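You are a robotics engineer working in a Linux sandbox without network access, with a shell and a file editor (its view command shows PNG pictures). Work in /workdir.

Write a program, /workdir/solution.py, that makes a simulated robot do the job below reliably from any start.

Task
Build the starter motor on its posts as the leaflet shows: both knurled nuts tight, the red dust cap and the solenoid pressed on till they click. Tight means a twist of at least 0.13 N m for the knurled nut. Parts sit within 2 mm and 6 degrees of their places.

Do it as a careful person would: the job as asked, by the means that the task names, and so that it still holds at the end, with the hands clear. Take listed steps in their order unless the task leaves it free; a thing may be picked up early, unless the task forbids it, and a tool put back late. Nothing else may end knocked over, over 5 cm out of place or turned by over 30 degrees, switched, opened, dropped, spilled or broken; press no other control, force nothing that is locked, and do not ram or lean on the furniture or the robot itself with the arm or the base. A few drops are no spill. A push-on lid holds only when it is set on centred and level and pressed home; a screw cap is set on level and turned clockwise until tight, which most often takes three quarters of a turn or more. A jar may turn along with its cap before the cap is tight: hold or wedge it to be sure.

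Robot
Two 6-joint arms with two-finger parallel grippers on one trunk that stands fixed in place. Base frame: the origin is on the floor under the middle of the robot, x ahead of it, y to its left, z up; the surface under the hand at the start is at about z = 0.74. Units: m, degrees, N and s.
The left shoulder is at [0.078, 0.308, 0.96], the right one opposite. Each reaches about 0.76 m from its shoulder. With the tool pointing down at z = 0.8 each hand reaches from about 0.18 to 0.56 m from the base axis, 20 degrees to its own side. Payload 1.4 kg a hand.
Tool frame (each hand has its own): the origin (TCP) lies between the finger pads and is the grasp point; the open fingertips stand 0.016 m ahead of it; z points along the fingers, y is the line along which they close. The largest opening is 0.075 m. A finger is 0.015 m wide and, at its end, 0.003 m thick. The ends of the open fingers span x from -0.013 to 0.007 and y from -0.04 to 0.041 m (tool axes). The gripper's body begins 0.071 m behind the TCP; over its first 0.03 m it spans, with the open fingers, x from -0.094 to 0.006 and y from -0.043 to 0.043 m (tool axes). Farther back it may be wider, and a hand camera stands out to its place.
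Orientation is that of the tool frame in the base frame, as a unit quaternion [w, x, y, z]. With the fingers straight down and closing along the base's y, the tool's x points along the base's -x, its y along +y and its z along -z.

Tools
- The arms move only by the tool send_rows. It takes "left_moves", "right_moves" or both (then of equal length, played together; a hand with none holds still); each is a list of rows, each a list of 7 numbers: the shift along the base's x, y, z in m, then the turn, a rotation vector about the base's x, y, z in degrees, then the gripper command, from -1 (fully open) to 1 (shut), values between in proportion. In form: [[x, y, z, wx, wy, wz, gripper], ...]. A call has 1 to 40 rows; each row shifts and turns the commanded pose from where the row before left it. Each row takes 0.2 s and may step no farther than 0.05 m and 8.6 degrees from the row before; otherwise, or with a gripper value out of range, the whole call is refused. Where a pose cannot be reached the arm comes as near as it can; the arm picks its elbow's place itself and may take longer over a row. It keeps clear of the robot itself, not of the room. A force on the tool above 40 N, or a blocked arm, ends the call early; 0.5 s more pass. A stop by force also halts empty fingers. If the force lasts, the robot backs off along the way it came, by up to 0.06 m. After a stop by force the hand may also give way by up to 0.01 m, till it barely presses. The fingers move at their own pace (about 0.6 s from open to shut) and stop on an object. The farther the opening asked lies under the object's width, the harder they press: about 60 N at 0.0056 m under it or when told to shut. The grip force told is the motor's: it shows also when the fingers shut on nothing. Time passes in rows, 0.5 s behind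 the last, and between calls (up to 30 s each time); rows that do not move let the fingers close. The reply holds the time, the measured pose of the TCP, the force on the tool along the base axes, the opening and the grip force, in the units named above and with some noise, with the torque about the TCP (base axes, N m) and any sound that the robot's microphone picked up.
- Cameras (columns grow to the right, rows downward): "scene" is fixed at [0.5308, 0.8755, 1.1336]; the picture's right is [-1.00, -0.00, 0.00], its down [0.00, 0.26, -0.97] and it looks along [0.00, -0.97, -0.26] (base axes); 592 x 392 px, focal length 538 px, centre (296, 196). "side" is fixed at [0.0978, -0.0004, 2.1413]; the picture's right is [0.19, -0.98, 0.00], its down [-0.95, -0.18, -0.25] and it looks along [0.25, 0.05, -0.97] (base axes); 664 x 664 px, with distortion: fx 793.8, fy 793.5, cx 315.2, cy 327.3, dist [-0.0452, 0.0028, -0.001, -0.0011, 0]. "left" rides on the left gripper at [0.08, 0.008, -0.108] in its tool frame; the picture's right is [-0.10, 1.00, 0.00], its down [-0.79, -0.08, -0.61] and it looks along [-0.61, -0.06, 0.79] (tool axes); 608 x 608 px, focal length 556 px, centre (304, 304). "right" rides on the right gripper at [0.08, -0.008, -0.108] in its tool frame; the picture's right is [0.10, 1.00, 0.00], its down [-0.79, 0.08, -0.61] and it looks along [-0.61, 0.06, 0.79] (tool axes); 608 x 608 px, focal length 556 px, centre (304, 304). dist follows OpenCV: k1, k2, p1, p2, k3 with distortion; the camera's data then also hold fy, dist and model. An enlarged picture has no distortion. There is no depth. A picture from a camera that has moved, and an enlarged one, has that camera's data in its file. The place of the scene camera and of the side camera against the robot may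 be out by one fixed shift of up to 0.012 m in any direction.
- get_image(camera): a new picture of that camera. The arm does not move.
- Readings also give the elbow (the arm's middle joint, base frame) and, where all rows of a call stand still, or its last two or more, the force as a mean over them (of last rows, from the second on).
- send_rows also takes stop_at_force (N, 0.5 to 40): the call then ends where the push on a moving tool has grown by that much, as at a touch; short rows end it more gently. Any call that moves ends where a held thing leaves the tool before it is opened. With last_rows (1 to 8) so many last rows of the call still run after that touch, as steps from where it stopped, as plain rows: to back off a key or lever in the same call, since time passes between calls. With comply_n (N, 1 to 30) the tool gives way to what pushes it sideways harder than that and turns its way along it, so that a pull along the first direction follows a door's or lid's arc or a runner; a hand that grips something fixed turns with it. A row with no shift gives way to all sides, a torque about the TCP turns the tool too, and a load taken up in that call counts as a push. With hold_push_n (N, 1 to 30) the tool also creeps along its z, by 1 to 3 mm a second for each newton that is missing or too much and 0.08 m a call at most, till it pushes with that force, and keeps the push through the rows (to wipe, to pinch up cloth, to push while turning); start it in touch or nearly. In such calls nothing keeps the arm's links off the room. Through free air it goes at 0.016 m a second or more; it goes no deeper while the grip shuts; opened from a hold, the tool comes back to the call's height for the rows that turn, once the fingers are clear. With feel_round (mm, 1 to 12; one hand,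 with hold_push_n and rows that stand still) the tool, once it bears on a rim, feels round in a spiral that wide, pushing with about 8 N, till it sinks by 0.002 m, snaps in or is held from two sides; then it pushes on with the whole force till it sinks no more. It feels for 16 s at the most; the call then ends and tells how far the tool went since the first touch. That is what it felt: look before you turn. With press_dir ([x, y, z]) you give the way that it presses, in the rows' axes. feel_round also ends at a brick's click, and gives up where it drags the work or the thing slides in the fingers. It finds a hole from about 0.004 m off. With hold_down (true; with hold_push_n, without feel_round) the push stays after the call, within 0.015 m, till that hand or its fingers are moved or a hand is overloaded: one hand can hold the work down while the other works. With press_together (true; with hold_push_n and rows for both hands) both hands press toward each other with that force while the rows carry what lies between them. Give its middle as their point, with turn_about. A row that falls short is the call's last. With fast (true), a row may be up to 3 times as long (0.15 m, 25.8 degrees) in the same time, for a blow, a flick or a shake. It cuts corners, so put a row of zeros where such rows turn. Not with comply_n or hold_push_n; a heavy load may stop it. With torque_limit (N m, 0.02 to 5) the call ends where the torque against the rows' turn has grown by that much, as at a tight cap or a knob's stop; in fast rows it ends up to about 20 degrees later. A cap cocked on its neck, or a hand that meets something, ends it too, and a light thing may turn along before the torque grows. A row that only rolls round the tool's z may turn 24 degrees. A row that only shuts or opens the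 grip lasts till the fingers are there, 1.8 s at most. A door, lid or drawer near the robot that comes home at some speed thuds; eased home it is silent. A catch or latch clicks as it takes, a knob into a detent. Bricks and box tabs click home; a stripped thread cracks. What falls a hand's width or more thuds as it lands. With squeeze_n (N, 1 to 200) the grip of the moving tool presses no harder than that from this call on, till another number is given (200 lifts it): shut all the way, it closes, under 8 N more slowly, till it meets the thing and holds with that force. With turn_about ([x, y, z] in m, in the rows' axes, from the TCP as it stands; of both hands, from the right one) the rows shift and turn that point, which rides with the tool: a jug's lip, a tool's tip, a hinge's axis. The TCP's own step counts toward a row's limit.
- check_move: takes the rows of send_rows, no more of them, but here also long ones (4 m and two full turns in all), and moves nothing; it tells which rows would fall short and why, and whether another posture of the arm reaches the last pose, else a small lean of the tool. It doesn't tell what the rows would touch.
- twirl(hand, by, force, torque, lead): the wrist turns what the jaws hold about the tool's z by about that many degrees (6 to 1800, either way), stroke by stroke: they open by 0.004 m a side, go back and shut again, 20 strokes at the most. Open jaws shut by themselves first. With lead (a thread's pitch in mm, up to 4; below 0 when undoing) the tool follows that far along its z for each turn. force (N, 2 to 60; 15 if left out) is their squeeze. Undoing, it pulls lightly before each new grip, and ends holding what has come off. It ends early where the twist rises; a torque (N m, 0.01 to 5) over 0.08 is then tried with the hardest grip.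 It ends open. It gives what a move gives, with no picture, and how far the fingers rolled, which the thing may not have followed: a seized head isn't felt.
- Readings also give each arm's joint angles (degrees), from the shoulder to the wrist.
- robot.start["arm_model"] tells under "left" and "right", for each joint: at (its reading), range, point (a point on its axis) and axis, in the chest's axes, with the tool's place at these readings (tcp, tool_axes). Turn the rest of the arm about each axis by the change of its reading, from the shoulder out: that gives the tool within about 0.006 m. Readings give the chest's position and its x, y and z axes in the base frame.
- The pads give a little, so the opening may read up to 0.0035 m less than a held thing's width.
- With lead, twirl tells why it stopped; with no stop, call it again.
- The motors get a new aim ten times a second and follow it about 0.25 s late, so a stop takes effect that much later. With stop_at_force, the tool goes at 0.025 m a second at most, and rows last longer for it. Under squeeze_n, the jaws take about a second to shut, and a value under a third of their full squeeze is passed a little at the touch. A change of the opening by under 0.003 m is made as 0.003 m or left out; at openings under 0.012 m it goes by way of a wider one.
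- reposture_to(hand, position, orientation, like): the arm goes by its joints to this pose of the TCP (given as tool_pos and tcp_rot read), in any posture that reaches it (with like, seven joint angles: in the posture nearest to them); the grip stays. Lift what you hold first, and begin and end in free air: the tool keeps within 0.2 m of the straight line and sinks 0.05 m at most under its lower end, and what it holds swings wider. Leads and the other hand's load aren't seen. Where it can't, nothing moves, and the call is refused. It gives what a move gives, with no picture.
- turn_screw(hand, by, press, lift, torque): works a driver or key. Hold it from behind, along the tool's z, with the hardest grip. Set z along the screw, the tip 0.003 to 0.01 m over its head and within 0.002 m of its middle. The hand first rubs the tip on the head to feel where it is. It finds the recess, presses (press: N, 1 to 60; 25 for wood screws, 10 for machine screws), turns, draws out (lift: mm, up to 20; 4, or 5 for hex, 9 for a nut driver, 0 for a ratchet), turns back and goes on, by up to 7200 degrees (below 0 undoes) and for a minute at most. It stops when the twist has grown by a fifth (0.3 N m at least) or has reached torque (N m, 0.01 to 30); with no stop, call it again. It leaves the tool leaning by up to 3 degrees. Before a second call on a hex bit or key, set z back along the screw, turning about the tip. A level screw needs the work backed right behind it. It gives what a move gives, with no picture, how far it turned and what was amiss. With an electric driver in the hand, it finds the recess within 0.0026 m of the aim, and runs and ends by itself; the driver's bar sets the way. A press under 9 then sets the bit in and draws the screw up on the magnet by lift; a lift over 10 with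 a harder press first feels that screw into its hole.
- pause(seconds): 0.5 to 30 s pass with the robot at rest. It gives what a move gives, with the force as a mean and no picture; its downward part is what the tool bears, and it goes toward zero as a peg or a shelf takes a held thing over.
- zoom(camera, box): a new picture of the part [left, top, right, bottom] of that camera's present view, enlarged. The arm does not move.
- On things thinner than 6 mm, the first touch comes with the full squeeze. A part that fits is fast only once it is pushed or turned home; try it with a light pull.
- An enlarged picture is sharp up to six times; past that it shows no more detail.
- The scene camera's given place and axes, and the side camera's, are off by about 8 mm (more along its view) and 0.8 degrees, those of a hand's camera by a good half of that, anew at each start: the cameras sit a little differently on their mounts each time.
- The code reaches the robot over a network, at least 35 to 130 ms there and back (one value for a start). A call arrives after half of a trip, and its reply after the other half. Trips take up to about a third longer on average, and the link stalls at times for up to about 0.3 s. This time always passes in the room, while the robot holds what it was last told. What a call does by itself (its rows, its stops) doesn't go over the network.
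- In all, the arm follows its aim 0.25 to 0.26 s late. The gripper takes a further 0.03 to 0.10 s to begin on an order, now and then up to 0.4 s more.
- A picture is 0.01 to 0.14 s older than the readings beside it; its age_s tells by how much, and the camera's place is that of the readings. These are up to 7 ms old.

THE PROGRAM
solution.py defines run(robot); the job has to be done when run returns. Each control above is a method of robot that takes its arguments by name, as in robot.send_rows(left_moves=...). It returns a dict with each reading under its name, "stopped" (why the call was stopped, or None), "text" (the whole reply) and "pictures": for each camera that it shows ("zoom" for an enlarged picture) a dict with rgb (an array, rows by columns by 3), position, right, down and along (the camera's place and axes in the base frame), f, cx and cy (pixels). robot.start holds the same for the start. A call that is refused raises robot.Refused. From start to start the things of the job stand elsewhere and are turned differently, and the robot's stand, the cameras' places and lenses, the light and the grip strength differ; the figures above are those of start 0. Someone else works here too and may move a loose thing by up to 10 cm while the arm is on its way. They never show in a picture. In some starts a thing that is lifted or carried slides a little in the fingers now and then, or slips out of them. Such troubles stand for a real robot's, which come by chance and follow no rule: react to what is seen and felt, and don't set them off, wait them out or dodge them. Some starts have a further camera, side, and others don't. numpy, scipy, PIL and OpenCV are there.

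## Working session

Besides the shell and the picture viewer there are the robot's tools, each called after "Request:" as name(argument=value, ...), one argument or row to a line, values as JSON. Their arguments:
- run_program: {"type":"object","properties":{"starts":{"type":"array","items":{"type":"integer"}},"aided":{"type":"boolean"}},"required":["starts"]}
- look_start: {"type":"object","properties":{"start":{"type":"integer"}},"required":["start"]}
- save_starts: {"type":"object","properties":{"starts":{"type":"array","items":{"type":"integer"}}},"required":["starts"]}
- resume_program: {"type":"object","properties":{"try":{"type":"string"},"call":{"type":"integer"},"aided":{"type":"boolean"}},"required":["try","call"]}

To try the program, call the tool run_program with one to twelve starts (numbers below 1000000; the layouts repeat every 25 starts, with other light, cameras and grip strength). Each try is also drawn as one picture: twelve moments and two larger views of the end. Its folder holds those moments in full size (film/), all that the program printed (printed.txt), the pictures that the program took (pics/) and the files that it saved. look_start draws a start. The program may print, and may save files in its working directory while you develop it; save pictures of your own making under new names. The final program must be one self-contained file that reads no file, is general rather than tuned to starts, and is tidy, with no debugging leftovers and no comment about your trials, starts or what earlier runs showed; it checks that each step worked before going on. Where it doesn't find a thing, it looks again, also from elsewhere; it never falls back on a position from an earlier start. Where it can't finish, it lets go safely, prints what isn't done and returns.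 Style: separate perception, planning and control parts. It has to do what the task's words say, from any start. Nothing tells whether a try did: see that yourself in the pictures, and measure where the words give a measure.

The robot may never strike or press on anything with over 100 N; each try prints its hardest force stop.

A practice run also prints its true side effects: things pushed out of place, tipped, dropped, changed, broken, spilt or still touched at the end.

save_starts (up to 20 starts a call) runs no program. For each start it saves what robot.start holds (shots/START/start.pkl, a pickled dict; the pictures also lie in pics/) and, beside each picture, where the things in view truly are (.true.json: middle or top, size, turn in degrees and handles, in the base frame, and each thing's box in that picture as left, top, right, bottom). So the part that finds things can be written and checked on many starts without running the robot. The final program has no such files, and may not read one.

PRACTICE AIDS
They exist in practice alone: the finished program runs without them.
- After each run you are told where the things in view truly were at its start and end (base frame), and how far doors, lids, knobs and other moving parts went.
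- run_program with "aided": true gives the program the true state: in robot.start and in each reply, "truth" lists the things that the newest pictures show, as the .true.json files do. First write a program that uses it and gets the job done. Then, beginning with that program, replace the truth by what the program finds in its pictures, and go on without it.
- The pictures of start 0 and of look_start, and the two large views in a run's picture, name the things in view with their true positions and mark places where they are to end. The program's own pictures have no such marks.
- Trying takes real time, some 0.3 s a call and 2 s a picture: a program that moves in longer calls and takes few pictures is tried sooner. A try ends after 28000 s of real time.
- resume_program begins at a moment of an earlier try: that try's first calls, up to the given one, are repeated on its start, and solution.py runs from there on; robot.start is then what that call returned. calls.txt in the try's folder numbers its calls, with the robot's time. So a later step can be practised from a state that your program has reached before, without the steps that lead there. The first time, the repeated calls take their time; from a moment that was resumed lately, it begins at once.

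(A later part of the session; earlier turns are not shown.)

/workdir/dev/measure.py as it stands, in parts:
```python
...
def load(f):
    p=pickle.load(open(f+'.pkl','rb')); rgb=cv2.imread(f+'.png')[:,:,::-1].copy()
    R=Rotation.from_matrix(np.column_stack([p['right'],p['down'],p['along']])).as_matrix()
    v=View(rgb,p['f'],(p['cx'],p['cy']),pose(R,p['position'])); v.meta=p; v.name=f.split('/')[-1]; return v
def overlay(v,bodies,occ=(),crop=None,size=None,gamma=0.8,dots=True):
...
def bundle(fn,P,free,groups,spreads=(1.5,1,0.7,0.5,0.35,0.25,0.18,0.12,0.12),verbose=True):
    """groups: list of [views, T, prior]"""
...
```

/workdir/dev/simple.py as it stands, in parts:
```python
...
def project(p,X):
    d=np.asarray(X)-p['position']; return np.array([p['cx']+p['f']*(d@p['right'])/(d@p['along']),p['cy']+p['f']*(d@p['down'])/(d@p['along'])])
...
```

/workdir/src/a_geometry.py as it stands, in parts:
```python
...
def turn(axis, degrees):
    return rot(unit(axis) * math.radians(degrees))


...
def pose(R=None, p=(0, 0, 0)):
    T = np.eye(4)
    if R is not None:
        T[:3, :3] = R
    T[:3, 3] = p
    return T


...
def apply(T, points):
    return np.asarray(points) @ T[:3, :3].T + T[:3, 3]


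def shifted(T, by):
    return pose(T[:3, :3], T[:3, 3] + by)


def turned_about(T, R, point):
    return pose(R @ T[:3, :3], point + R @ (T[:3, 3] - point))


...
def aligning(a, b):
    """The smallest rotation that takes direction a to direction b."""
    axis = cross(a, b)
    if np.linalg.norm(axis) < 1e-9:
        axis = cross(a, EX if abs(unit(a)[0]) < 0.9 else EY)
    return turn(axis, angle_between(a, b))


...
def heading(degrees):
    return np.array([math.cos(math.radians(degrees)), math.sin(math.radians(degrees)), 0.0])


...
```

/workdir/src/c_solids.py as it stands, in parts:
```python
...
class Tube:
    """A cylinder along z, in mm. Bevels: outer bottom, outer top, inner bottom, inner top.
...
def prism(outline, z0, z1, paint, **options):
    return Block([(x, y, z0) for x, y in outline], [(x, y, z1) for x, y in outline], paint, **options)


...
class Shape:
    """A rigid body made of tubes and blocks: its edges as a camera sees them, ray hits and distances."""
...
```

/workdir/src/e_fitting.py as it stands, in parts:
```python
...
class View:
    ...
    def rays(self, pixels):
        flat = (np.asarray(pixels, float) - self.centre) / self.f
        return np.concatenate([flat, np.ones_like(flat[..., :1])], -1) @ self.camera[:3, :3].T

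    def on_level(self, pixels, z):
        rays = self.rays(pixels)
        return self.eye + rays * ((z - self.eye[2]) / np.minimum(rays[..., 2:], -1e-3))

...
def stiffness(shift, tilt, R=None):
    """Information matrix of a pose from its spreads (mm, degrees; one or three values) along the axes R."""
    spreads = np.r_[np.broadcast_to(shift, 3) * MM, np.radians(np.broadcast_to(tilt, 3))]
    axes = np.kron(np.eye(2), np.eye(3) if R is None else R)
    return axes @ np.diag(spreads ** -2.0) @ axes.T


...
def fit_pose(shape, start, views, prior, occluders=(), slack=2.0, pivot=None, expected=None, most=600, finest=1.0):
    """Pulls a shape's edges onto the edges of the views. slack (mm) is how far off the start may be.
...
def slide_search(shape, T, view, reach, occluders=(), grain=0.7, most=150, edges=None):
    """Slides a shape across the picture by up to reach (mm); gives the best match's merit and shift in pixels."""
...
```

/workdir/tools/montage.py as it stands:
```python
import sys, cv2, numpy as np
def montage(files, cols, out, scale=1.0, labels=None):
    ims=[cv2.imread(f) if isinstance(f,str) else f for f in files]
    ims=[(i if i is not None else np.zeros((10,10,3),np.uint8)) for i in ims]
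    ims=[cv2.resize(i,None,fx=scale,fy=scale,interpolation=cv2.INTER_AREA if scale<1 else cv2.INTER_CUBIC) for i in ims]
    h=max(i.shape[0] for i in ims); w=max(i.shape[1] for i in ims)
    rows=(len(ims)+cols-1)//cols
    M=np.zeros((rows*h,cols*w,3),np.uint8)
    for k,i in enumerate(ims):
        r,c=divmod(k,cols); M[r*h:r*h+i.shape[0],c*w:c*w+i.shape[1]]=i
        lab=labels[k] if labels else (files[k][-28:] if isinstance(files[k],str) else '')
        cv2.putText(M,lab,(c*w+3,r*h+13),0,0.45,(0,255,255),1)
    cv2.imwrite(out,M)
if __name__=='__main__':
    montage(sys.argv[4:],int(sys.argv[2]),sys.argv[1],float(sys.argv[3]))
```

View /workdir/start0/pics/000_side.png

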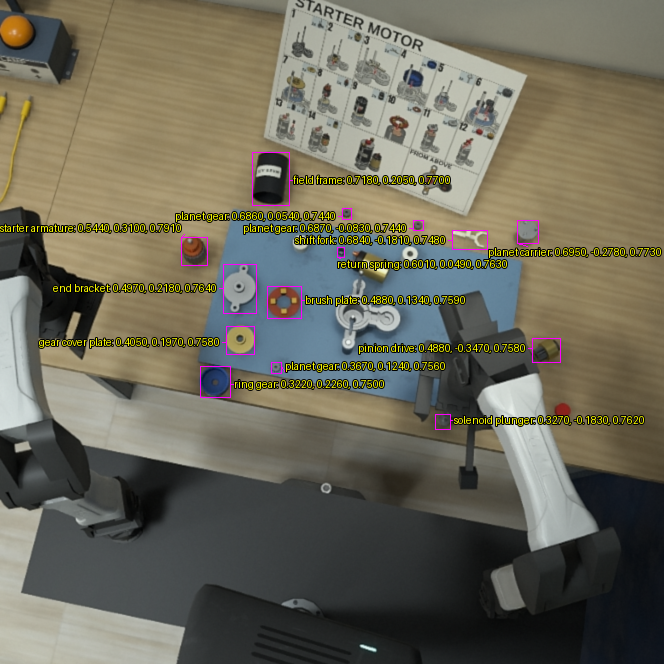

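View /workdir/start0/pics/000_scene.png

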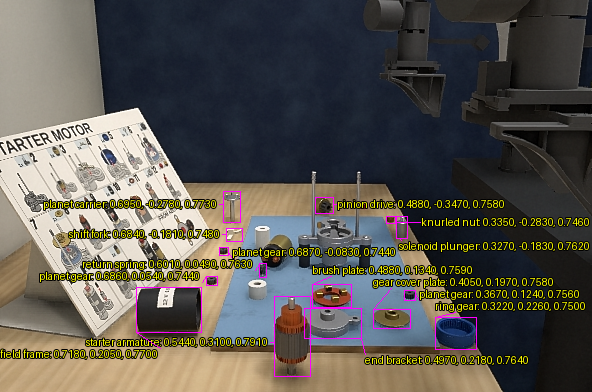

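```bash
cd /workdir; ls runs/009_start1/ph | grep png | grep -v _full | tr '\n' ' '; ls runs/004_start5/pics | grep png | tr '\n' ' '; python3 -c "
import pickle
t=pickle.load(open('runs/009_start1/ph/truth.pkl','rb'))
for e in t: print(e)
"
```

```text
brush_plate10_left0.png brush_plate10_left1.png brush_plate10_left2.png cap_right0.png cap_right1.png cap_right2.png end_bracket11_left0.png end_bracket11_left1.png end_bracket11_left2.png field_frame9_left0.png field_frame9_left1.png field_frame9_left2.png gear_cover_plate7_left0.png gear_cover_plate7_left1.png gear_cover_plate7_left2.png housing_left0.png housing_left1.png housing_left2.png housing_left3.png housing_right0.png housing_right1.png housing_right2.png housing_right3.png housingb_left0.png housingb_left1.png housingb_left2.png housingb_left3.png housingb_right0.png housingb_right1.png housingb_right2.png housingb_right3.png knurled_nut14_right0.png knurled_nut14_right1.png knurled_nut14_right2.png pinion_drive0_right0.png pinion_drive0_right1.png pinion_drive0_right2.png planet_carrier3_right0.png planet_carrier3_right1.png planet_carrier3_right2.png planet_gear4_right0.png planet_gear4_right1.png planet_gear4_right2.png planet_gear5_right0.png planet_gear5_right1.png planet_gear5_right2.png return_spring13_right0.png return_spring13_right1.png return_spring13_right2.png ring_gear2_left0.png ring_gear2_left1.png ring_gear2_left2.png shift_fork1_left0.png shift_fork1_left1.png shift_fork1_left2.png solenoid_right0.png solenoid_right1.png solenoid_right2.png starter_armature8_right0.png starter_armature8_right1.png starter_armature8_right2.png 000_left.png 000_right.png 000_scene.png 000_side.png 001_zoom.png 002_zoom.png 003_zoom.png 004_zoom.png 005_zoom.png 006_zoom.png 007_zoom.png 008_zoom.png 009_zoom.png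 Traceback (most recent call last):
  File "<string>", line 3, in <module>
    t=pickle.load(open('runs/009_start1/ph/truth.pkl','rb'))
                  ~~~~^^^^^^^^^^^^^^^^^^^^^^^^^^^^^^^^^^^^^
FileNotFoundError: [Errno 2] No such file or directory: 'runs/009_start1/ph/truth.pkl'
```

```bash
cd /workdir; python3 tools/montage.py scratch/m1.png 3 0.9 runs/004_start5/pics/00[1-9]_zoom.png; find runs/009_start1 -name "truth*"; ls runs/009_start1
```

```text
runs/009_start1/truth.pkl
calls.txt
film
film.png
ph
pics
printed.txt
solution.py
truth.pkl
```

View /workdir/scratch/m1.png

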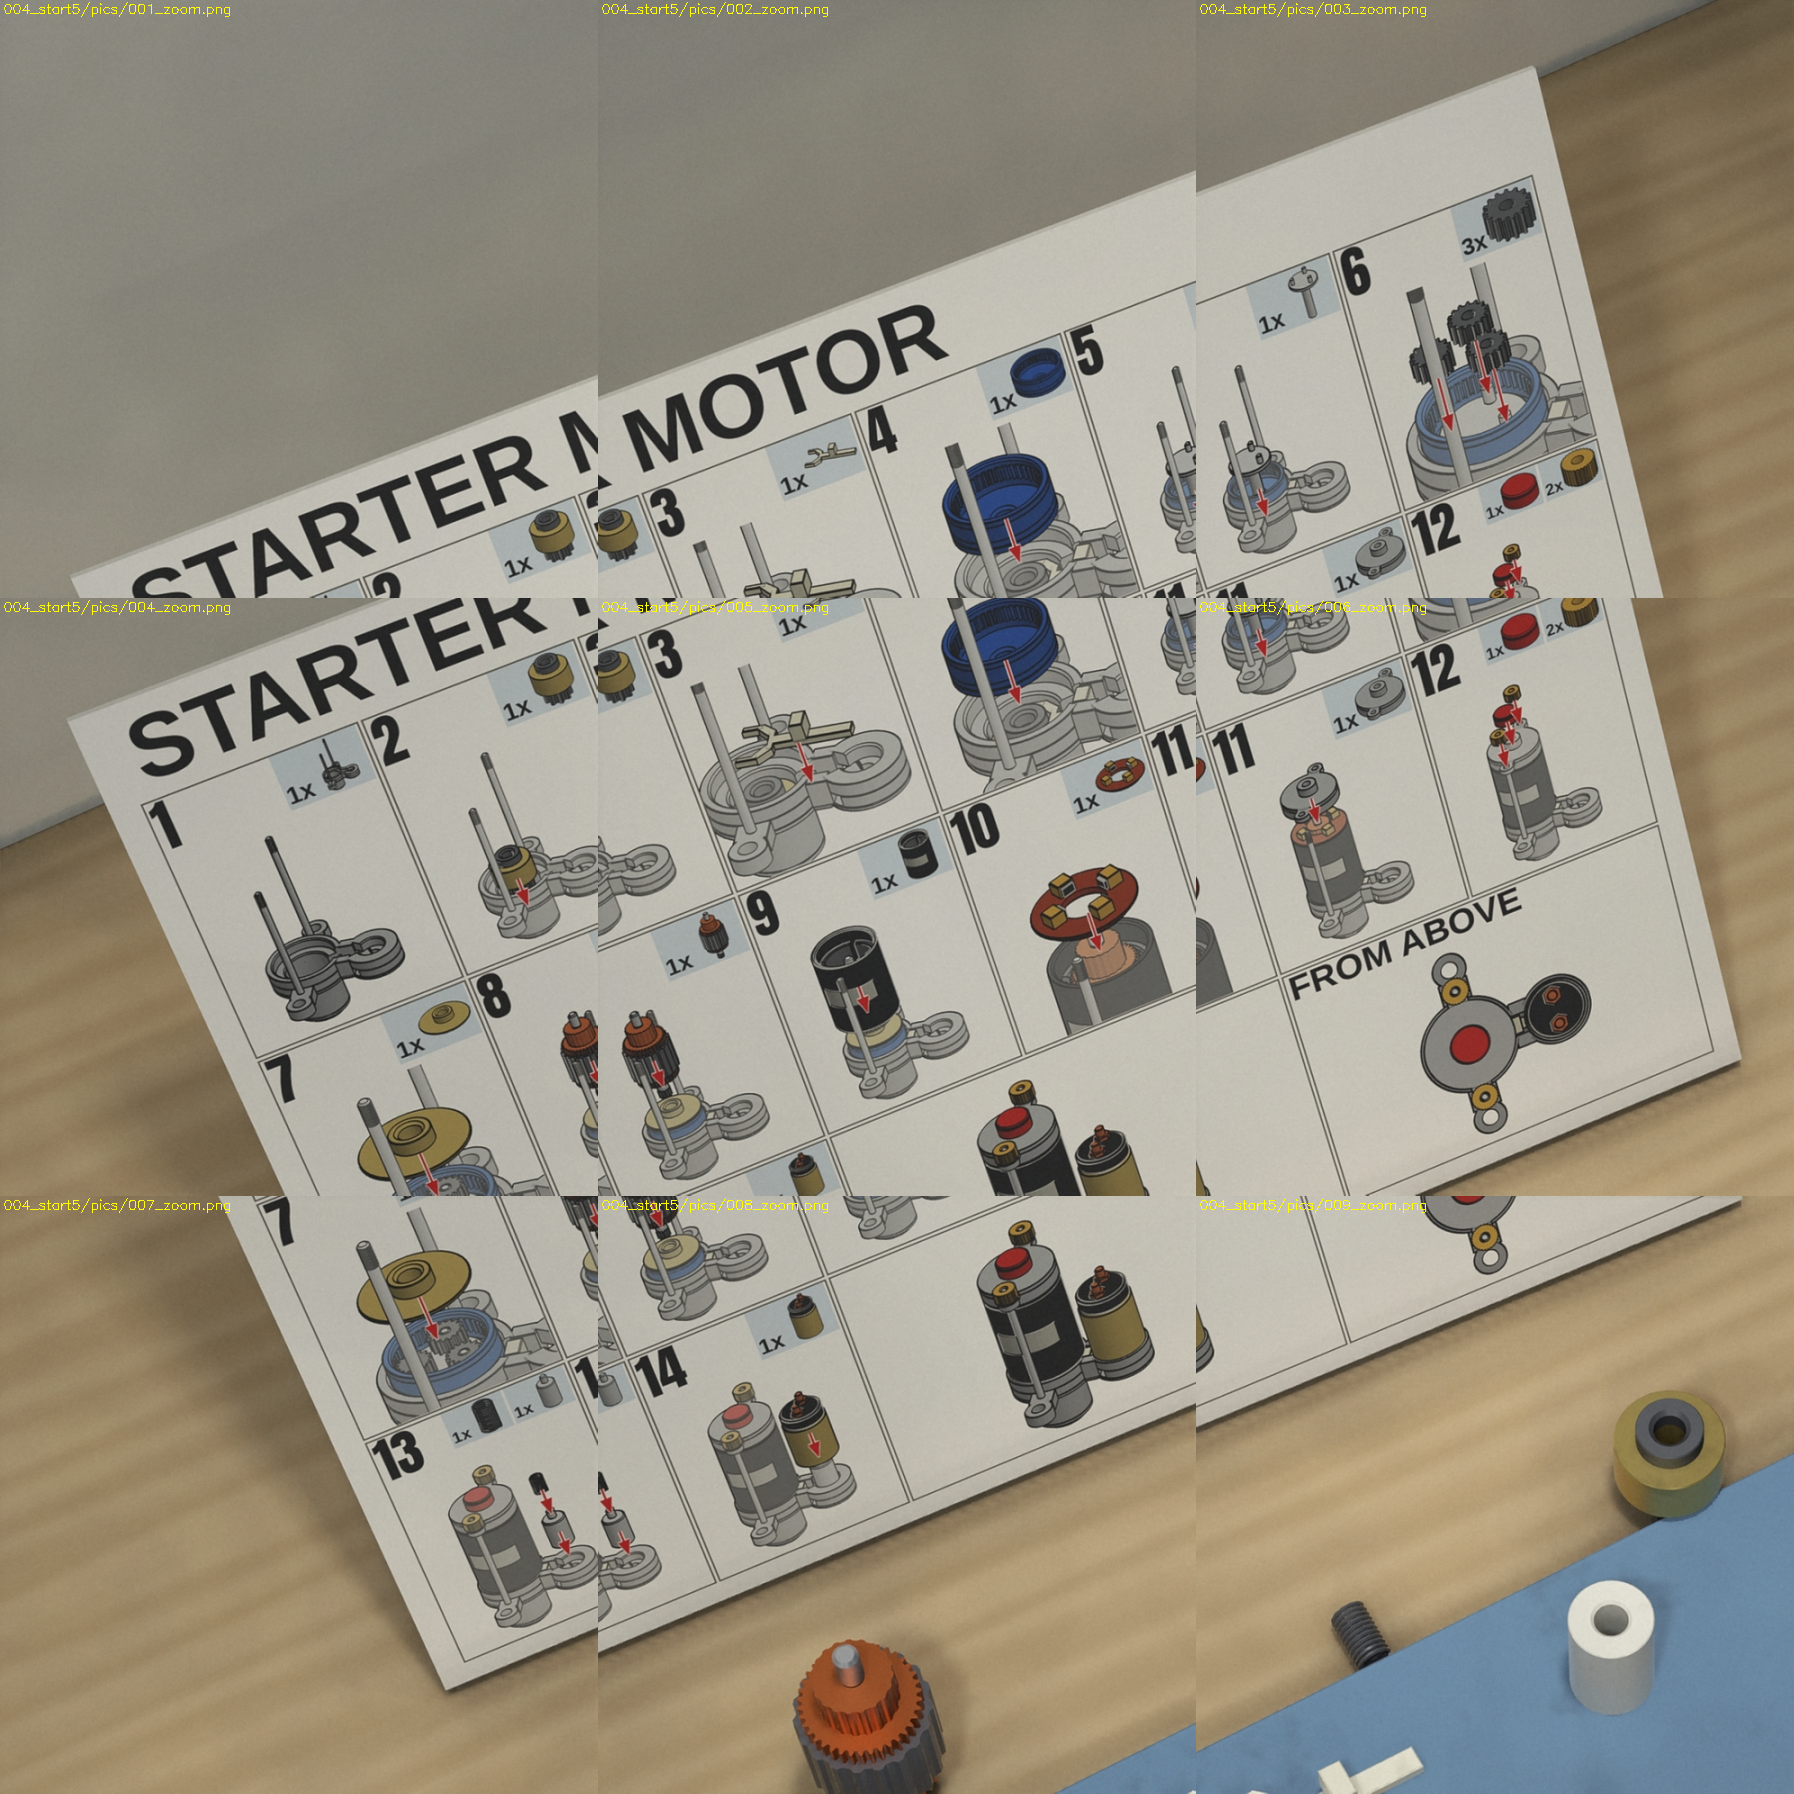

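```bash
cd /workdir; P=runs/009_start1/ph; python3 tools/montage.py scratch/m1.png 3 0.75 $P/pinion_drive0_right[012].png $P/shift_fork1_left[012].png $P/ring_gear2_left[012].png $P/planet_carrier3_right[012].png;  python3 -c "
import pickle
t=pickle.load(open('runs/009_start1/truth.pkl','rb'))
for e in t: print({k:v for k,v in e.items() if k not in ('box','handles')})
"
```

```text
{'name': 'pinion drive', 'centre': [0.481, -0.22, 0.773], 'size': [0.036, 0.036, 0.042], 'yaw': 127.0, 'tilt': 0, 'foot_top_z': [0.752, 0.794]}
{'name': 'shift fork', 'centre': [0.557, 0.219, 0.76], 'size': [0.063, 0.03, 0.016], 'yaw': 133.0, 'tilt': 0, 'foot_top_z': [0.752, 0.768]}
{'name': 'ring gear', 'centre': [0.329, 0.314, 0.75], 'size': [0.052, 0.052, 0.02], 'yaw': -25.0, 'tilt': 0, 'foot_top_z': [0.74, 0.76]}
{'name': 'planet carrier', 'centre': [0.453, -0.318, 0.753], 'size': [0.037, 0.037, 0.067], 'yaw': -165.0, 'tilt': 76, 'foot_top_z': [0.719, 0.787]}
{'name': 'planet gear', 'centre': [0.558, -0.277, 0.756], 'size': [0.016, 0.016, 0.008], 'yaw': -31.0, 'tilt': 0, 'foot_top_z': [0.752, 0.76]}
{'name': 'planet gear', 'centre': [0.614, -0.178, 0.747], 'size': [0.016, 0.016, 0.008], 'yaw': -90.0, 'tilt': 90, 'foot_top_z': [0.737, 0.758]}
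{'name': 'planet gear', 'centre': [0.544, -0.238, 0.756], 'size': [0.016, 0.016, 0.008], 'yaw': 28.0, 'tilt': 0, 'foot_top_z': [0.752, 0.76]}
{'name': 'gear cover plate', 'centre': [0.511, 0.336, 0.746], 'size': [0.052, 0.052, 0.013], 'yaw': -177.0, 'tilt': 0, 'foot_top_z': [0.74, 0.753]}
{'name': 'starter armature', 'centre': [0.626, -0.011, 0.791], 'size': [0.042, 0.042, 0.102], 'yaw': -21.0, 'tilt': 0, 'foot_top_z': [0.74, 0.842]}
{'name': 'field frame', 'centre': [0.631, 0.083, 0.786], 'size': [0.06, 0.06, 0.08], 'yaw': 178.0, 'tilt': 14, 'foot_top_z': [0.74, 0.832]}
{'name': 'brush plate', 'centre': [0.415, 0.101, 0.759], 'size': [0.06, 0.06, 0.014], 'yaw': -88.0, 'tilt': 0, 'foot_top_z': [0.752, 0.766]}
{'name': 'end bracket', 'centre': [0.389, 0.22, 0.764], 'size': [0.06, 0.092, 0.024], 'yaw': 89.0, 'tilt': 0, 'foot_top_z': [0.752, 0.776]}
{'name': 'solenoid plunger', 'centre': [0.274, -0.272, 0.762], 'size': [0.022, 0.022, 0.045], 'yaw': 109.0, 'tilt': 0, 'foot_top_z': [0.74, 0.785]}
{'name': 'return spring', 'centre': [0.517, -0.174, 0.763], 'size': [0.013, 0.013, 0.022], 'yaw': 177.0, 'tilt': 0, 'foot_top_z': [0.752, 0.774]}
{'name': 'knurled nut', 'centre': [0.638, -0.268, 0.746], 'size': [0.018, 0.018, 0.012], 'yaw': 7.0, 'tilt': 0, 'foot_top_z': [0.74, 0.752]}
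{'name': 'knurled nut', 'centre': [0.309, 0.032, 0.758], 'size': [0.018, 0.018, 0.012], 'yaw': 48.0, 'tilt': 0, 'foot_top_z': [0.752, 0.764]}
```

View /workdir/scratch/m1.png

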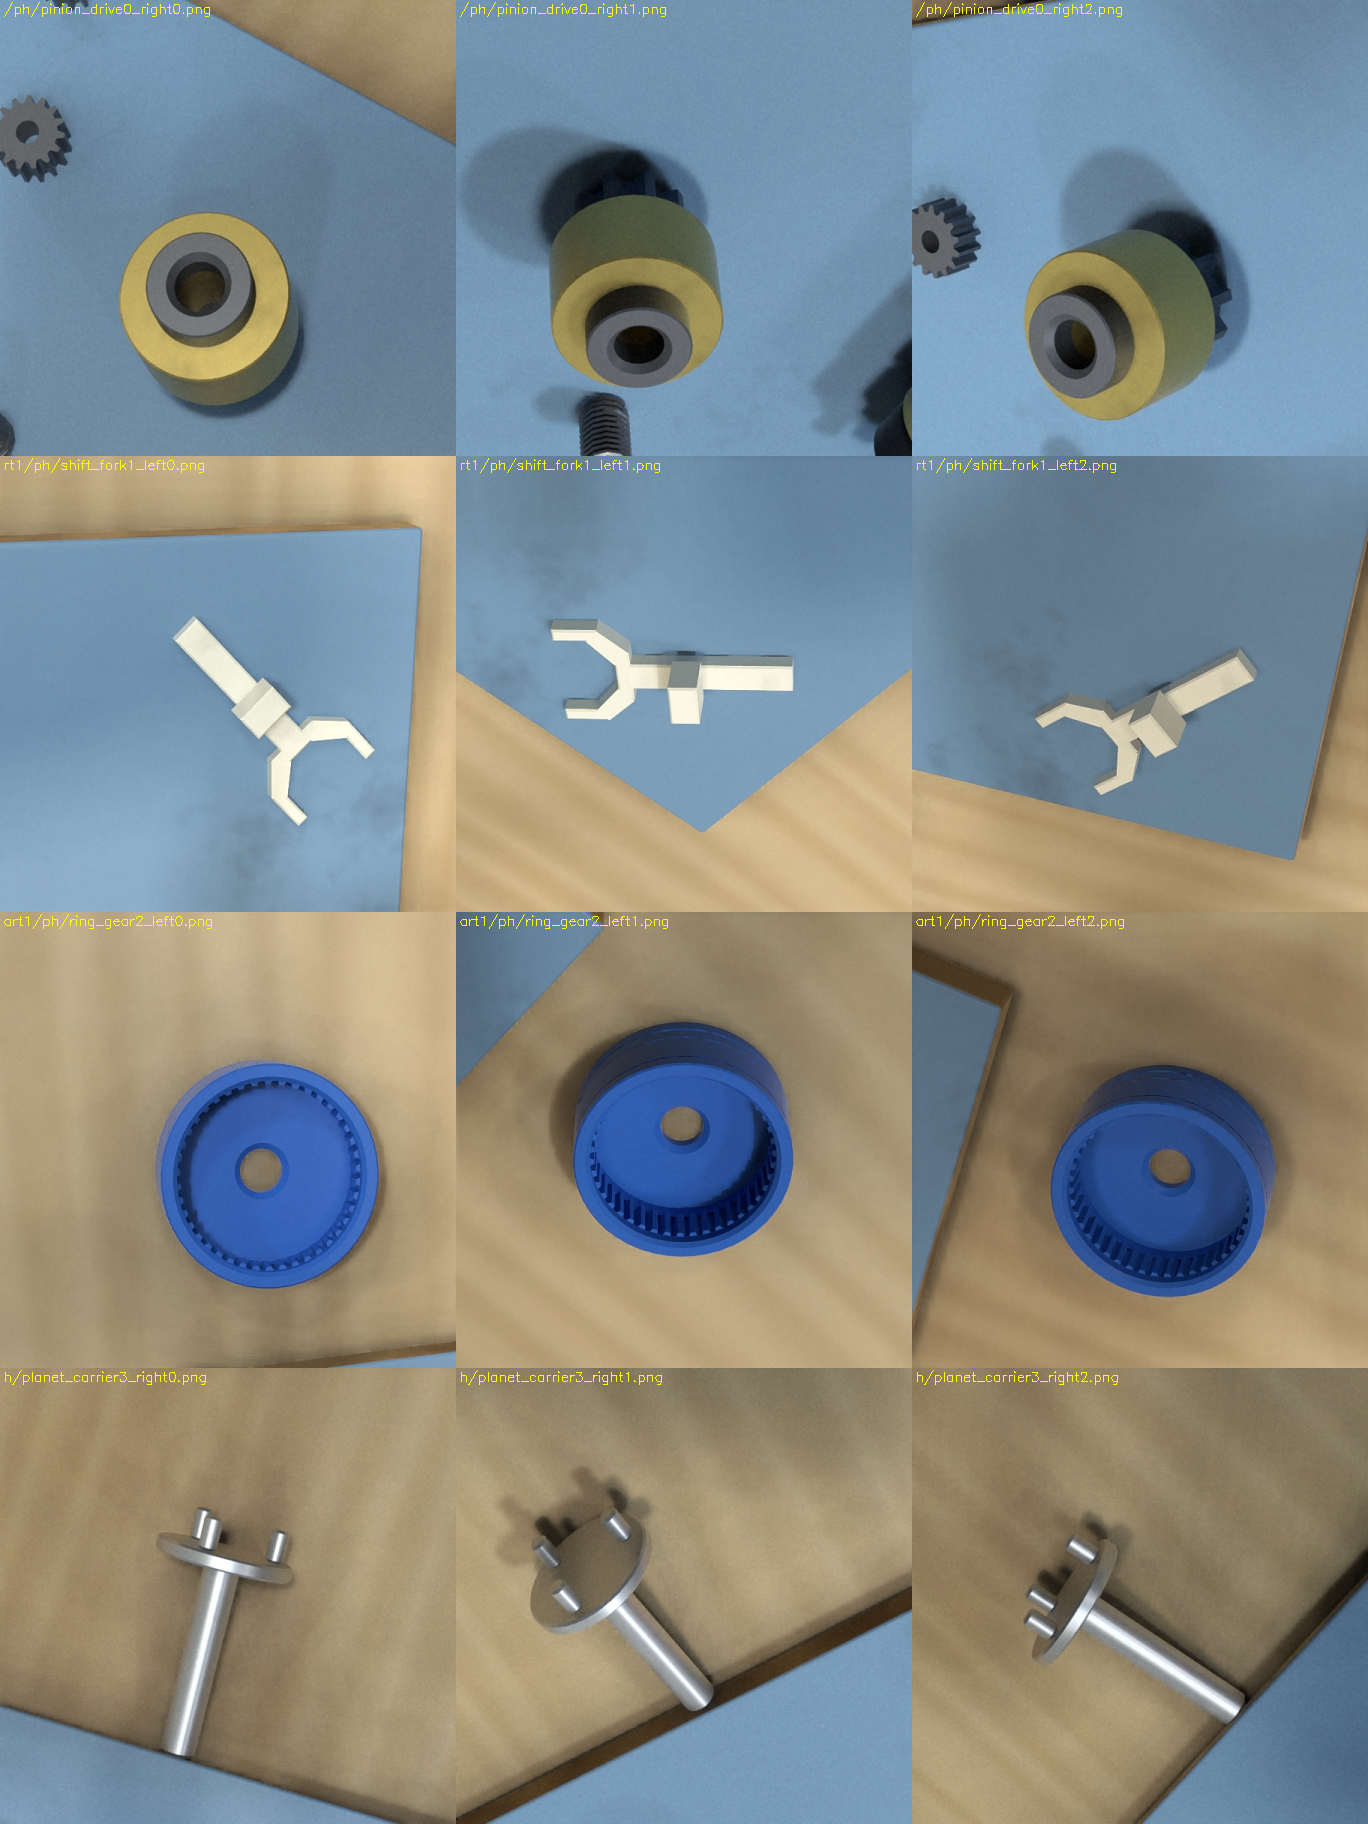

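```bash
cd /workdir; P=runs/009_start1/ph; python3 tools/montage.py scratch/m1.png 3 0.7 $P/gear_cover_plate7_left[012].png $P/starter_armature8_right[012].png $P/field_frame9_left[012].png $P/brush_plate10_left[012].png;  python3 tools/montage.py scratch/m2.png 3 0.7 $P/end_bracket11_left[012].png $P/solenoid_right[012].png $P/cap_right0.png $P/cap_right2.png $P/knurled_nut14_right1.png $P/return_spring13_right[02].png $P/planet_gear4_right1.png
```

```text
(no output)
```

View /workdir/scratch/m1.png

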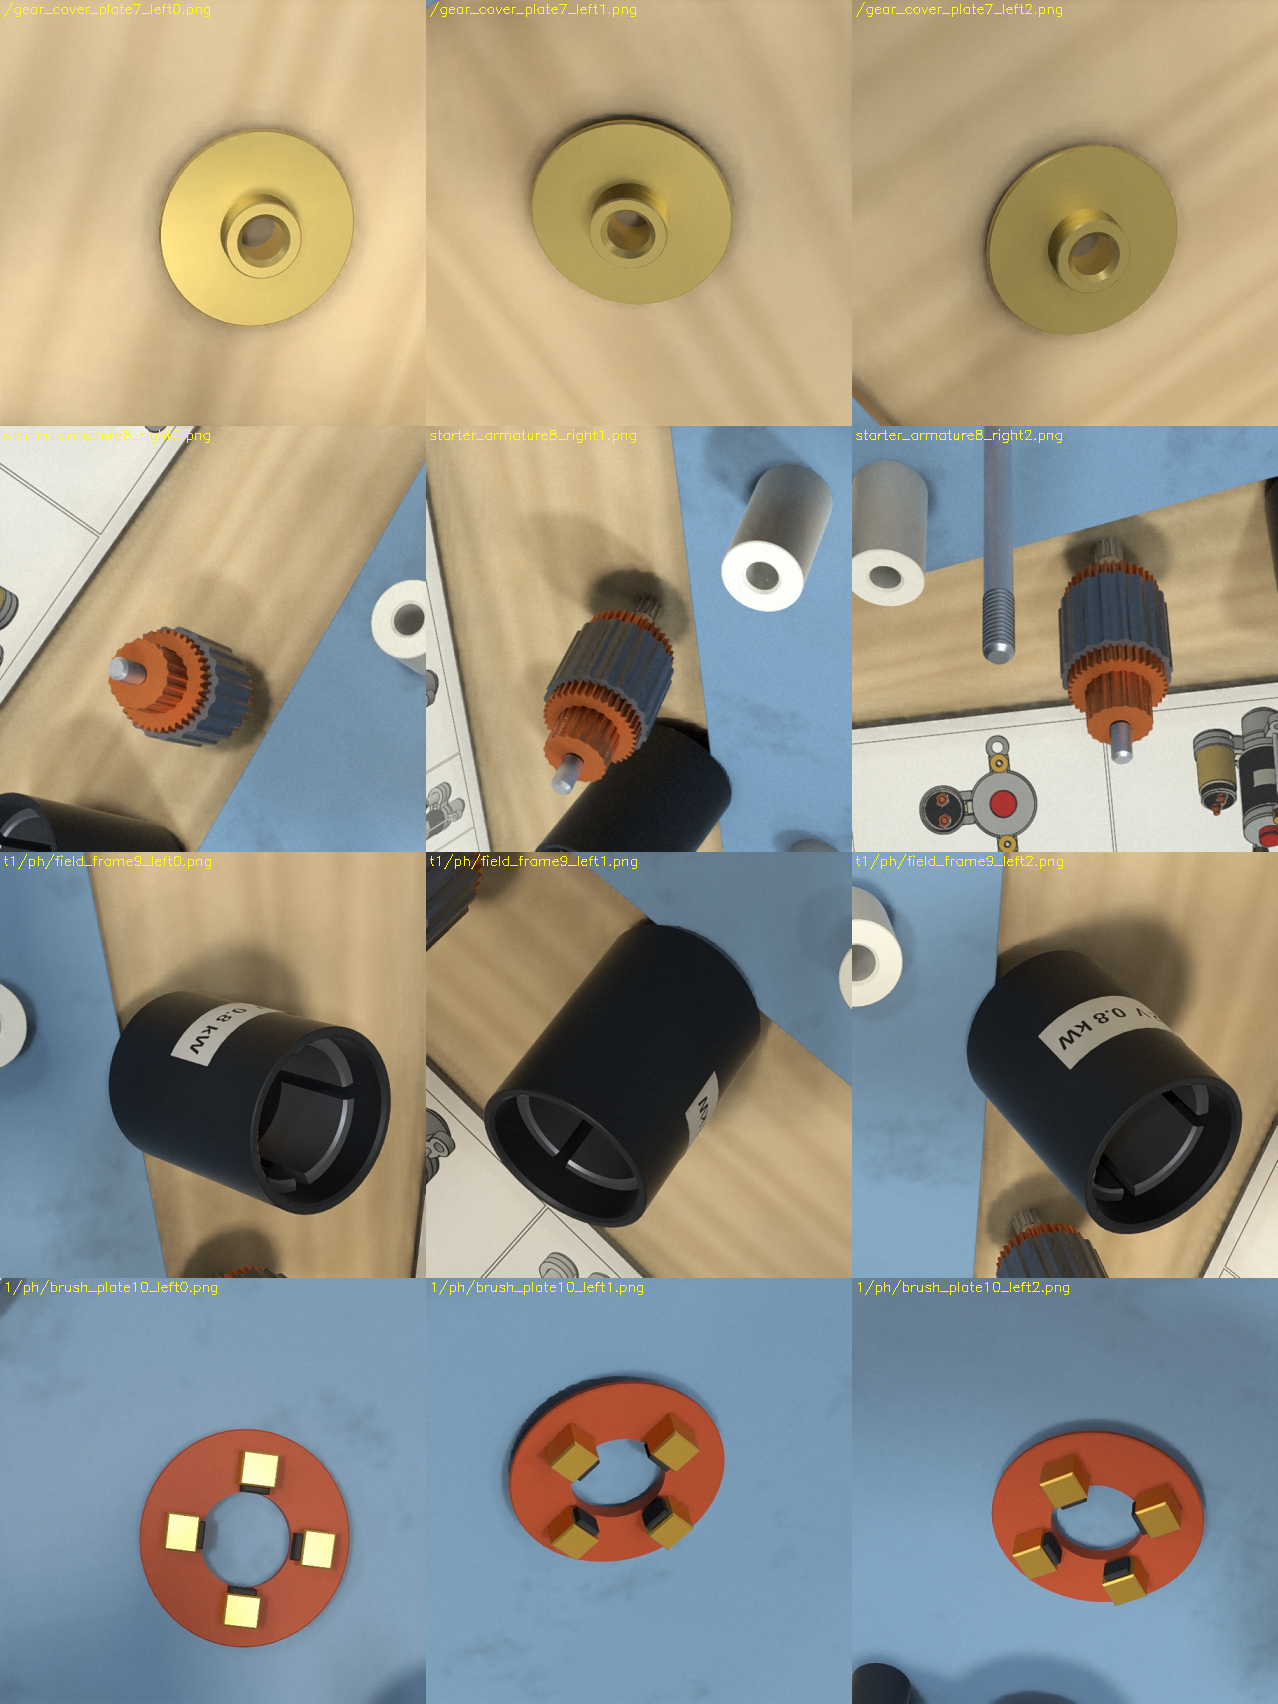

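View /workdir/scratch/m2.png

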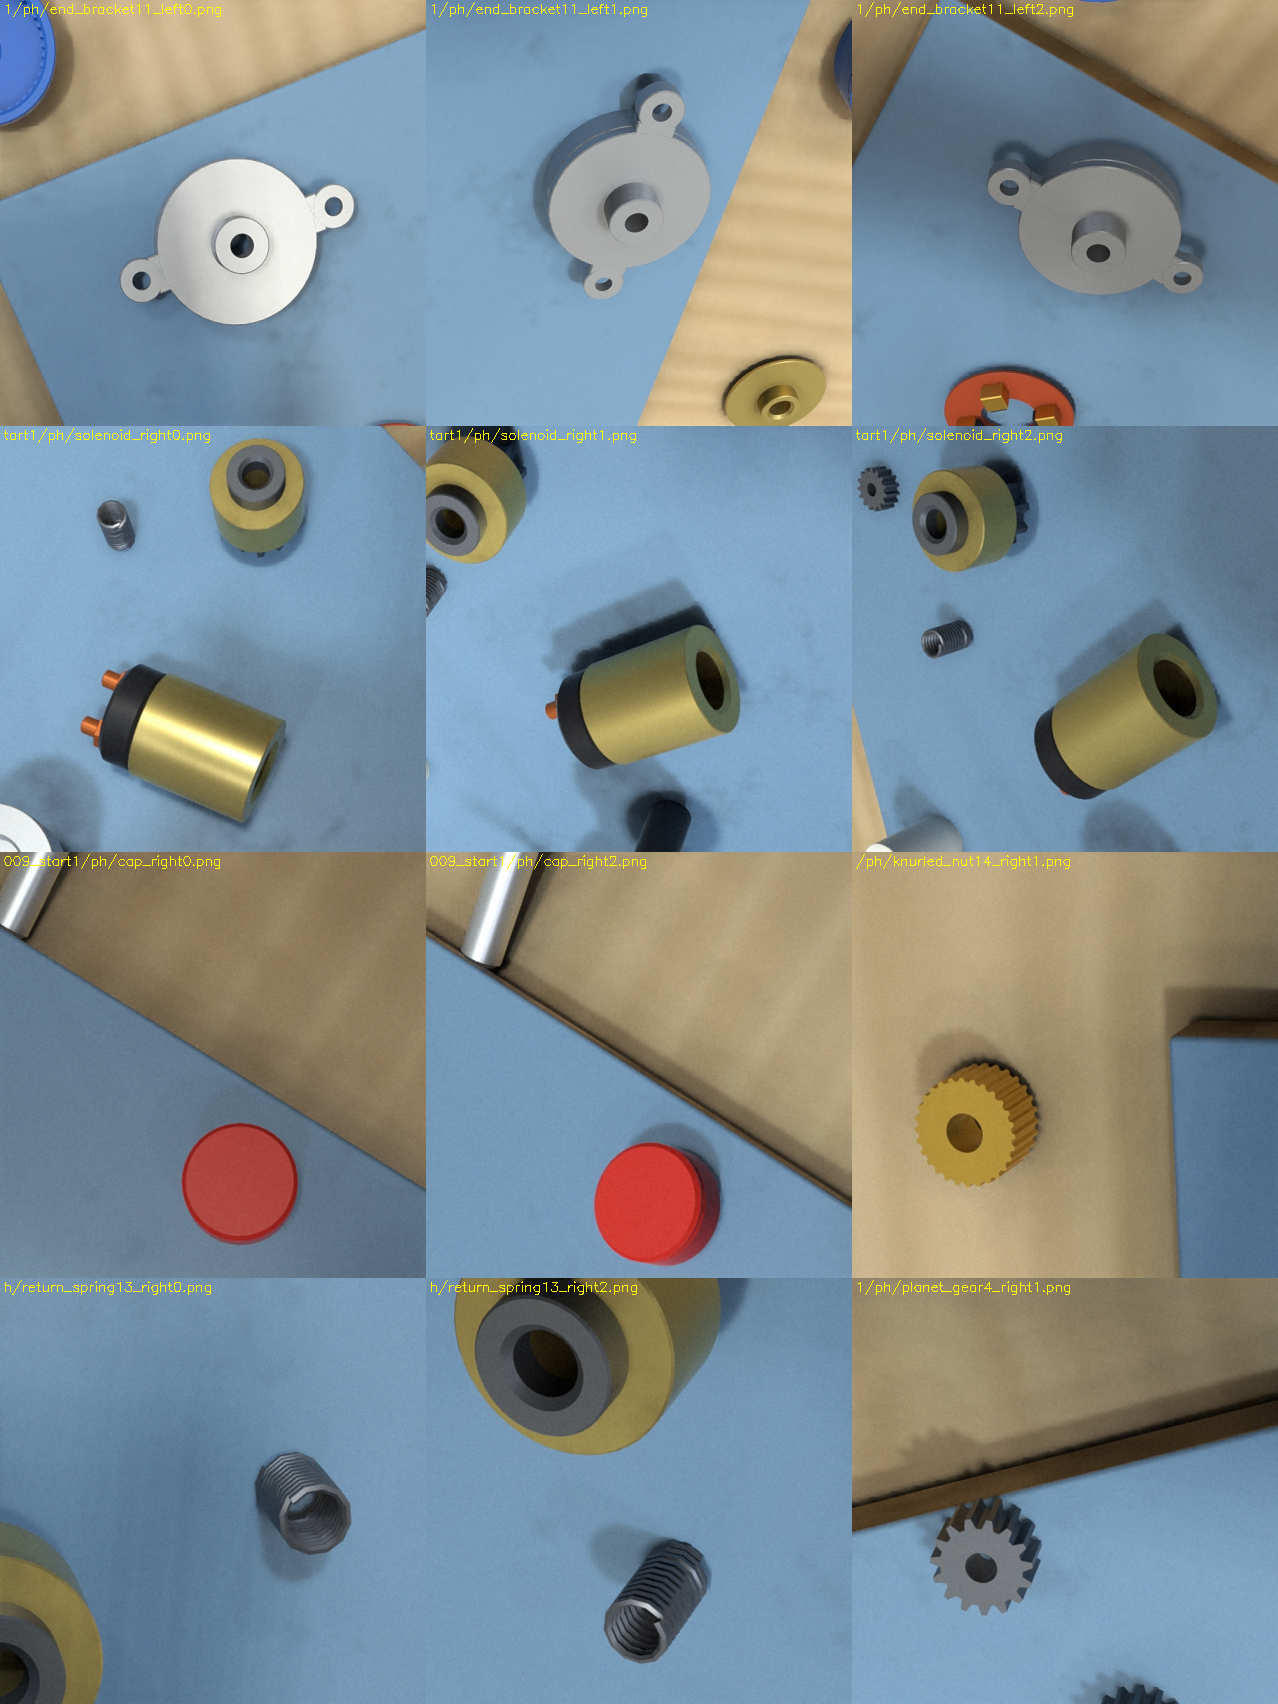

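```bash
cd /workdir; cat > scratch/mp.py <<'EOF'
import sys; sys.path.insert(0,'/workdir/dev')
from measure import *
truth=pickle.load(open('runs/009_start1/truth.pkl','rb'))
def G(p): globals().update(p)
def pinion(p):
    G(p); return Shape([Tube(rg,0,z1,'k',5.3,rough=1.2),Tube(R,z1,z2,'b',5.3,(.4,.4)),Tube(rc,z2,H,'g',bore,(0,.3,0,bi))])
def fork(p):
    G(p); S=[box(x0,x1,-w,w,0,t,'w'),box(b0,b1,-bw,bw,t,H,'w')]
    for k in (-1,1):
        S+=[prism([(p0,k*yo),(p1,k*yo),(p2,k*yi),(p0,k*yi)],0,t,'w'),prism([(p1,k*yo),(p3,k*y3),(p4,k*y4),(p2,k*yi)],0,t,'w')]
    S+=[prism([(p3,y3),(p3,-y3),(p4,-y4),(p4,y4)],0,t,'w')]
    return Shape(S)
def ring(p):
    G(p); return Shape([Tube(R,0,zf,'b',bore,(bo,0,0,bi)),Tube(R,zf,H,'b',ri,(0,.4,0,bt)),Tube(ri,zf,zt,'b',rt,rough=.5)])
def carrier(p):
    G(p); return Shape([Tube(rs,0,z1,'s',bevels=(bo,)),Tube(R,z1,z2,'s',bevels=(.3,.3))]+[Tube(rp,z2,H,'s',bevels=(0,bp),at=heading(a)[:2]*pc) for a in (0,120,240)])
def cover(p):
    G(p); return Shape([Tube(rs,0,z1,'b',bore,(1,)),Tube(R,z1,z2,'b',bore,(.3,.3)),Tube(rb,z2,H,'b',bore,(0,.3,0,bi))])
def armature(p):
    G(p); return Shape([Tube(rg,0,z0,'s',rough=.5),Tube(rs,z0,z1,'s'),Tube(rw,z1,z2,'o',rough=.5),Tube(R,z2,z3,'s',rough=.4),Tube(rw,z3,z4,'o',rough=.5),Tube(rc,z4,z5,'o',rough=.3),Tube(rt,z5,H,'s',bevels=(0,bt))])
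def frame(p):
    G(p); return Shape([Tube(R,0,H,'k',bore,(.4,.4,bi,bi)),Tube(bore,z0,z1,'k',rm,(0,0,bm,bm))])
def brush(p):
    G(p); return Shape([Tube(rs,0,z1,'o',bore,(1,)),Tube(R,z1,z2,'o',bore,(.3,.3))]+[box(x0,x1,-w,w,z2,H,'b',yaw=a) for a in (0,90,180,270)]+[box(c0,x0,-cw,cw,cz0,cz1,'k',yaw=a) for a in (0,90,180,270)])
def bracket(p):
    G(p); return Shape([Tube(R,0,z1,'s',26.5,(.4,)),Tube(R,z1,z2,'s',bore,(0,.4)),Tube(rb,z2,H,'s',bore,(0,.4))]+[Tube(re,ze,z2,'s',be,(.3,.3),at=(0,k*38),notch=(-90*k,40)) for k in (-1,1)]+[box(-aw,aw,k*28,k*33,ze,z2,'s') for k in (-1,1)])
def solenoid(p):
    G(p); return Shape([Tube(R,0,z1,'b',bore,(.4,0,bi)),Tube(rk,z1,z2,'k',0,(0,bk))]+[Tube(rt,z3,H,'o',at=(k*ty,0)) for k in (-1,1)]+[Tube(rn,z2,z3,'o',at=(k*ty,0),rough=.3) for k in (-1,1)])
def cap(p):
    G(p); return Shape([Tube(R,0,zg,'r',10,(.3,.3)),Tube(R,zg,H,'r',0,(.3,bt))])
def nut(p):
    G(p); return Shape([Tube(R,0,H,'b',bore,rough=.3)])
def planet(p):
    G(p); return Shape([Tube(R,0,H,'b',bore,rough=.6)])
def spring(p):
    G(p); return Shape([Tube(R,0,H,'b',bore,rough=.3)])
D={
 'pinion_drive0':(pinion,dict(R=18,H=42,rg=12,z1=15,z2=35,rc=10.5,bore=5.3,bi=1.2),'R H',0),
 'shift_fork1':(fork,dict(H=16,x0=-12,x1=31.5,w=4,t=4,b0=0,b1=7,bw=6,p0=-31.5,p1=-20,p2=-22,yo=15,yi=11.5,p3=-11,y3=6,p4=-15,y4=4),'p0 x1 x0',1),
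 'ring_gear2':(ring,dict(R=26,H=20,zf=3,bore=5.3,bo=1,bi=1.2,ri=22.3,bt=1.2,zt=15,rt=21),'R H',2),
 'planet_carrier3':(carrier,dict(R=18.5,H=67,rs=5,z1=56,z2=59,bo=1,rp=2.3,bp=.6,pc=13),'H',3),
 'gear_cover_plate7':(cover,dict(R=26,H=13,rs=22,z1=3,z2=5,rb=10,bore=6.3,bi=1.2),'R H rs',7),
 'starter_armature8':(armature,dict(R=21,H=102,rg=5.3,z0=10,rs=5,z1=22,rw=18.5,z2=28,z3=68,z4=74,rc=12,z5=88,rt=4,bt=1),'H',8),
 'field_frame9':(frame,dict(R=30,H=80,bore=26.4,bi=1.2,z0=16,z1=64,rm=22,bm=1.2),'R z0',9),
 'brush_plate10':(brush,dict(R=30,H=14,rs=26,z1=3,z2=6,bore=13,x0=15.5,x1=24.5,w=4.5,c0=13.3,cw=3.5,cz0=7,cz1=13),'R H rs',10),
 'end_bracket11':(bracket,dict(R=30,H=24,z1=10,z2=14,bore=4.3,rb=10,re=8,ze=9,be=3.4,aw=6),'H z1',11),
 'solenoid':(solenoid,dict(R=20,z1=50,bore=11.4,bi=1.2,rk=20,z2=62,bk=2,rt=3,z3=66,H=73,ty=10,rn=5),'R',None),
 'cap':(cap,dict(R=13,H=12,zg=9,bt=1),'R',None),
 'knurled_nut14':(nut,dict(R=8.7,H=12,bore=3),'H',14),
 'planet_gear4':(planet,dict(R=7.3,H=8,bore=2.6),'H',4),
 'return_spring13':(spring,dict(R=6.3,H=22,bore=5),'H',13)}
# camera correction from the housing poses of the same hand
HP=pickle.load(open('scratch/hposes.pkl','rb'))[1]
def starts(name,e,P):
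    if e is None:
        if name=='cap': return None
    for az in (range(0,360,15) if e is None or e['tilt']>5 else (0,)):
        yield az
def run(name):
    fn,P,fixed,ti=D[name]; sh=fn(P); Gs=[]
    for f in sorted(glob.glob(f'runs/009_start1/ph/{name}_*_full.pkl')):
        full=load(f[:-4]); z=load(f[:-9]); cands=[]
        e=truth[ti] if ti is not None else dict(centre=None,tilt=90 if name=='solenoid' else 0,yaw=0)
        c=z.on_level(np.array([304,304.]),e['centre'][2] if e['centre'] else (0.772 if name=='solenoid' else 0.758))
        azs=range(0,360,15) if e['tilt']>5 else (0,)
        spins={'shift_fork1':range(0,360,10),'planet_carrier3':range(0,120,20),'brush_plate10':range(0,90,10),'end_bracket11':range(0,180,10),'solenoid':(0,45,90,135)}.get(name,(0,))
        for az in azs:
            for sp in spins:
                R=turn(heading(az+90),e['tilt'])@turn(EZ,sp); T=pose(R,c-R@sh.middle)
                for sc in (.94,1,1.06):
                    T1=shifted(T,(c-z.eye)*(sc-1)); cc=apply(T1,sh.middle)
                    m,s=slide_search(sh,T1,full,35,grain=1.0); cands.append((m,turned_about(T1,aligning(cc-full.eye,full.rays(full.project(cc)+s)),full.eye)))
        cands.sort(key=lambda a:-a[0]); best=None
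        for m,T in cands[:10]:
            r=fit_pose(sh,T,[z],stiffness(15,8),slack=3); r=fit_pose(sh,r.T,[z],stiffness(15,8),slack=1.5,finest=2.5)
            if best is None or r.score>best.score: best=r
        Gs.append([[z],best.T,stiffness(15,5)])
    free=[k for k in P if k not in fixed.split()]; bev=[k for k in free if k in 'bi bo bt bp bm bk'.split()]
    print(name); bundle(fn,P,[k for k in free if k not in bev],Gs,(2,1.5,1.5,1,1,.7,.5,.35,.25),verbose=False)
    bundle(fn,P,free,Gs,(.3,.25,.2,.2,.15,.15,.15))
    sh=fn(P); return [overlay(g[0][0],[(sh,g[1])],crop=sh.radius/MM*1.05,size=450) for g in Gs]
if __name__=='__main__':
    ims=[]
    for n in D:
        if any(n.startswith(a) for a in sys.argv[1:]): ims+=run(n)
    montage(ims,3,'scratch/m1.png')
EOF
time python3 scratch/mp.py pinion shift ring planet_c
```

```text
pinion_drive0
scores [0.84 0.89 0.85]
rg=13.05(0.49) z1=14.17(0.17) z2=34.39(0.08) rc=10.96(0.03) bore=5.21(0.04) bi=1.54(0.05)
shift_fork1
scores [0.94 0.81 0.86]
H=15.54(0.20) w=4.06(0.05) t=4.31(0.12) b0=-0.25(0.15) b1=7.29(0.12) bw=6.10(0.06) p1=-19.54(0.18) p2=-22.72(0.21) yo=15.14(0.08) yi=11.64(0.08) p3=-11.76(0.11) y3=8.21(0.17) p4=-15.70(0.14) y4=3.65(0.26)
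ring_gear2
scores [0.73 0.67 0.62]
zf=3.19(0.14) bore=5.31(0.04) bo=2.11(0.19) bi=1.46(0.07) ri=22.17(0.03) bt=0.99(0.04) zt=18.08(0.97) rt=22.46(1.00)
planet_carrier3
scores [0.4  0.61 0.5 ]
R=19.00(0.20) rs=5.07(0.10) z1=57.04(0.12) z2=60.32(0.08) bo=1.31(0.64) rp=0.50(0.05) bp=0.01(0.08) pc=13.61(0.15)
real	0m11.363s
user	0m11.202s
sys	0m0.288s
```

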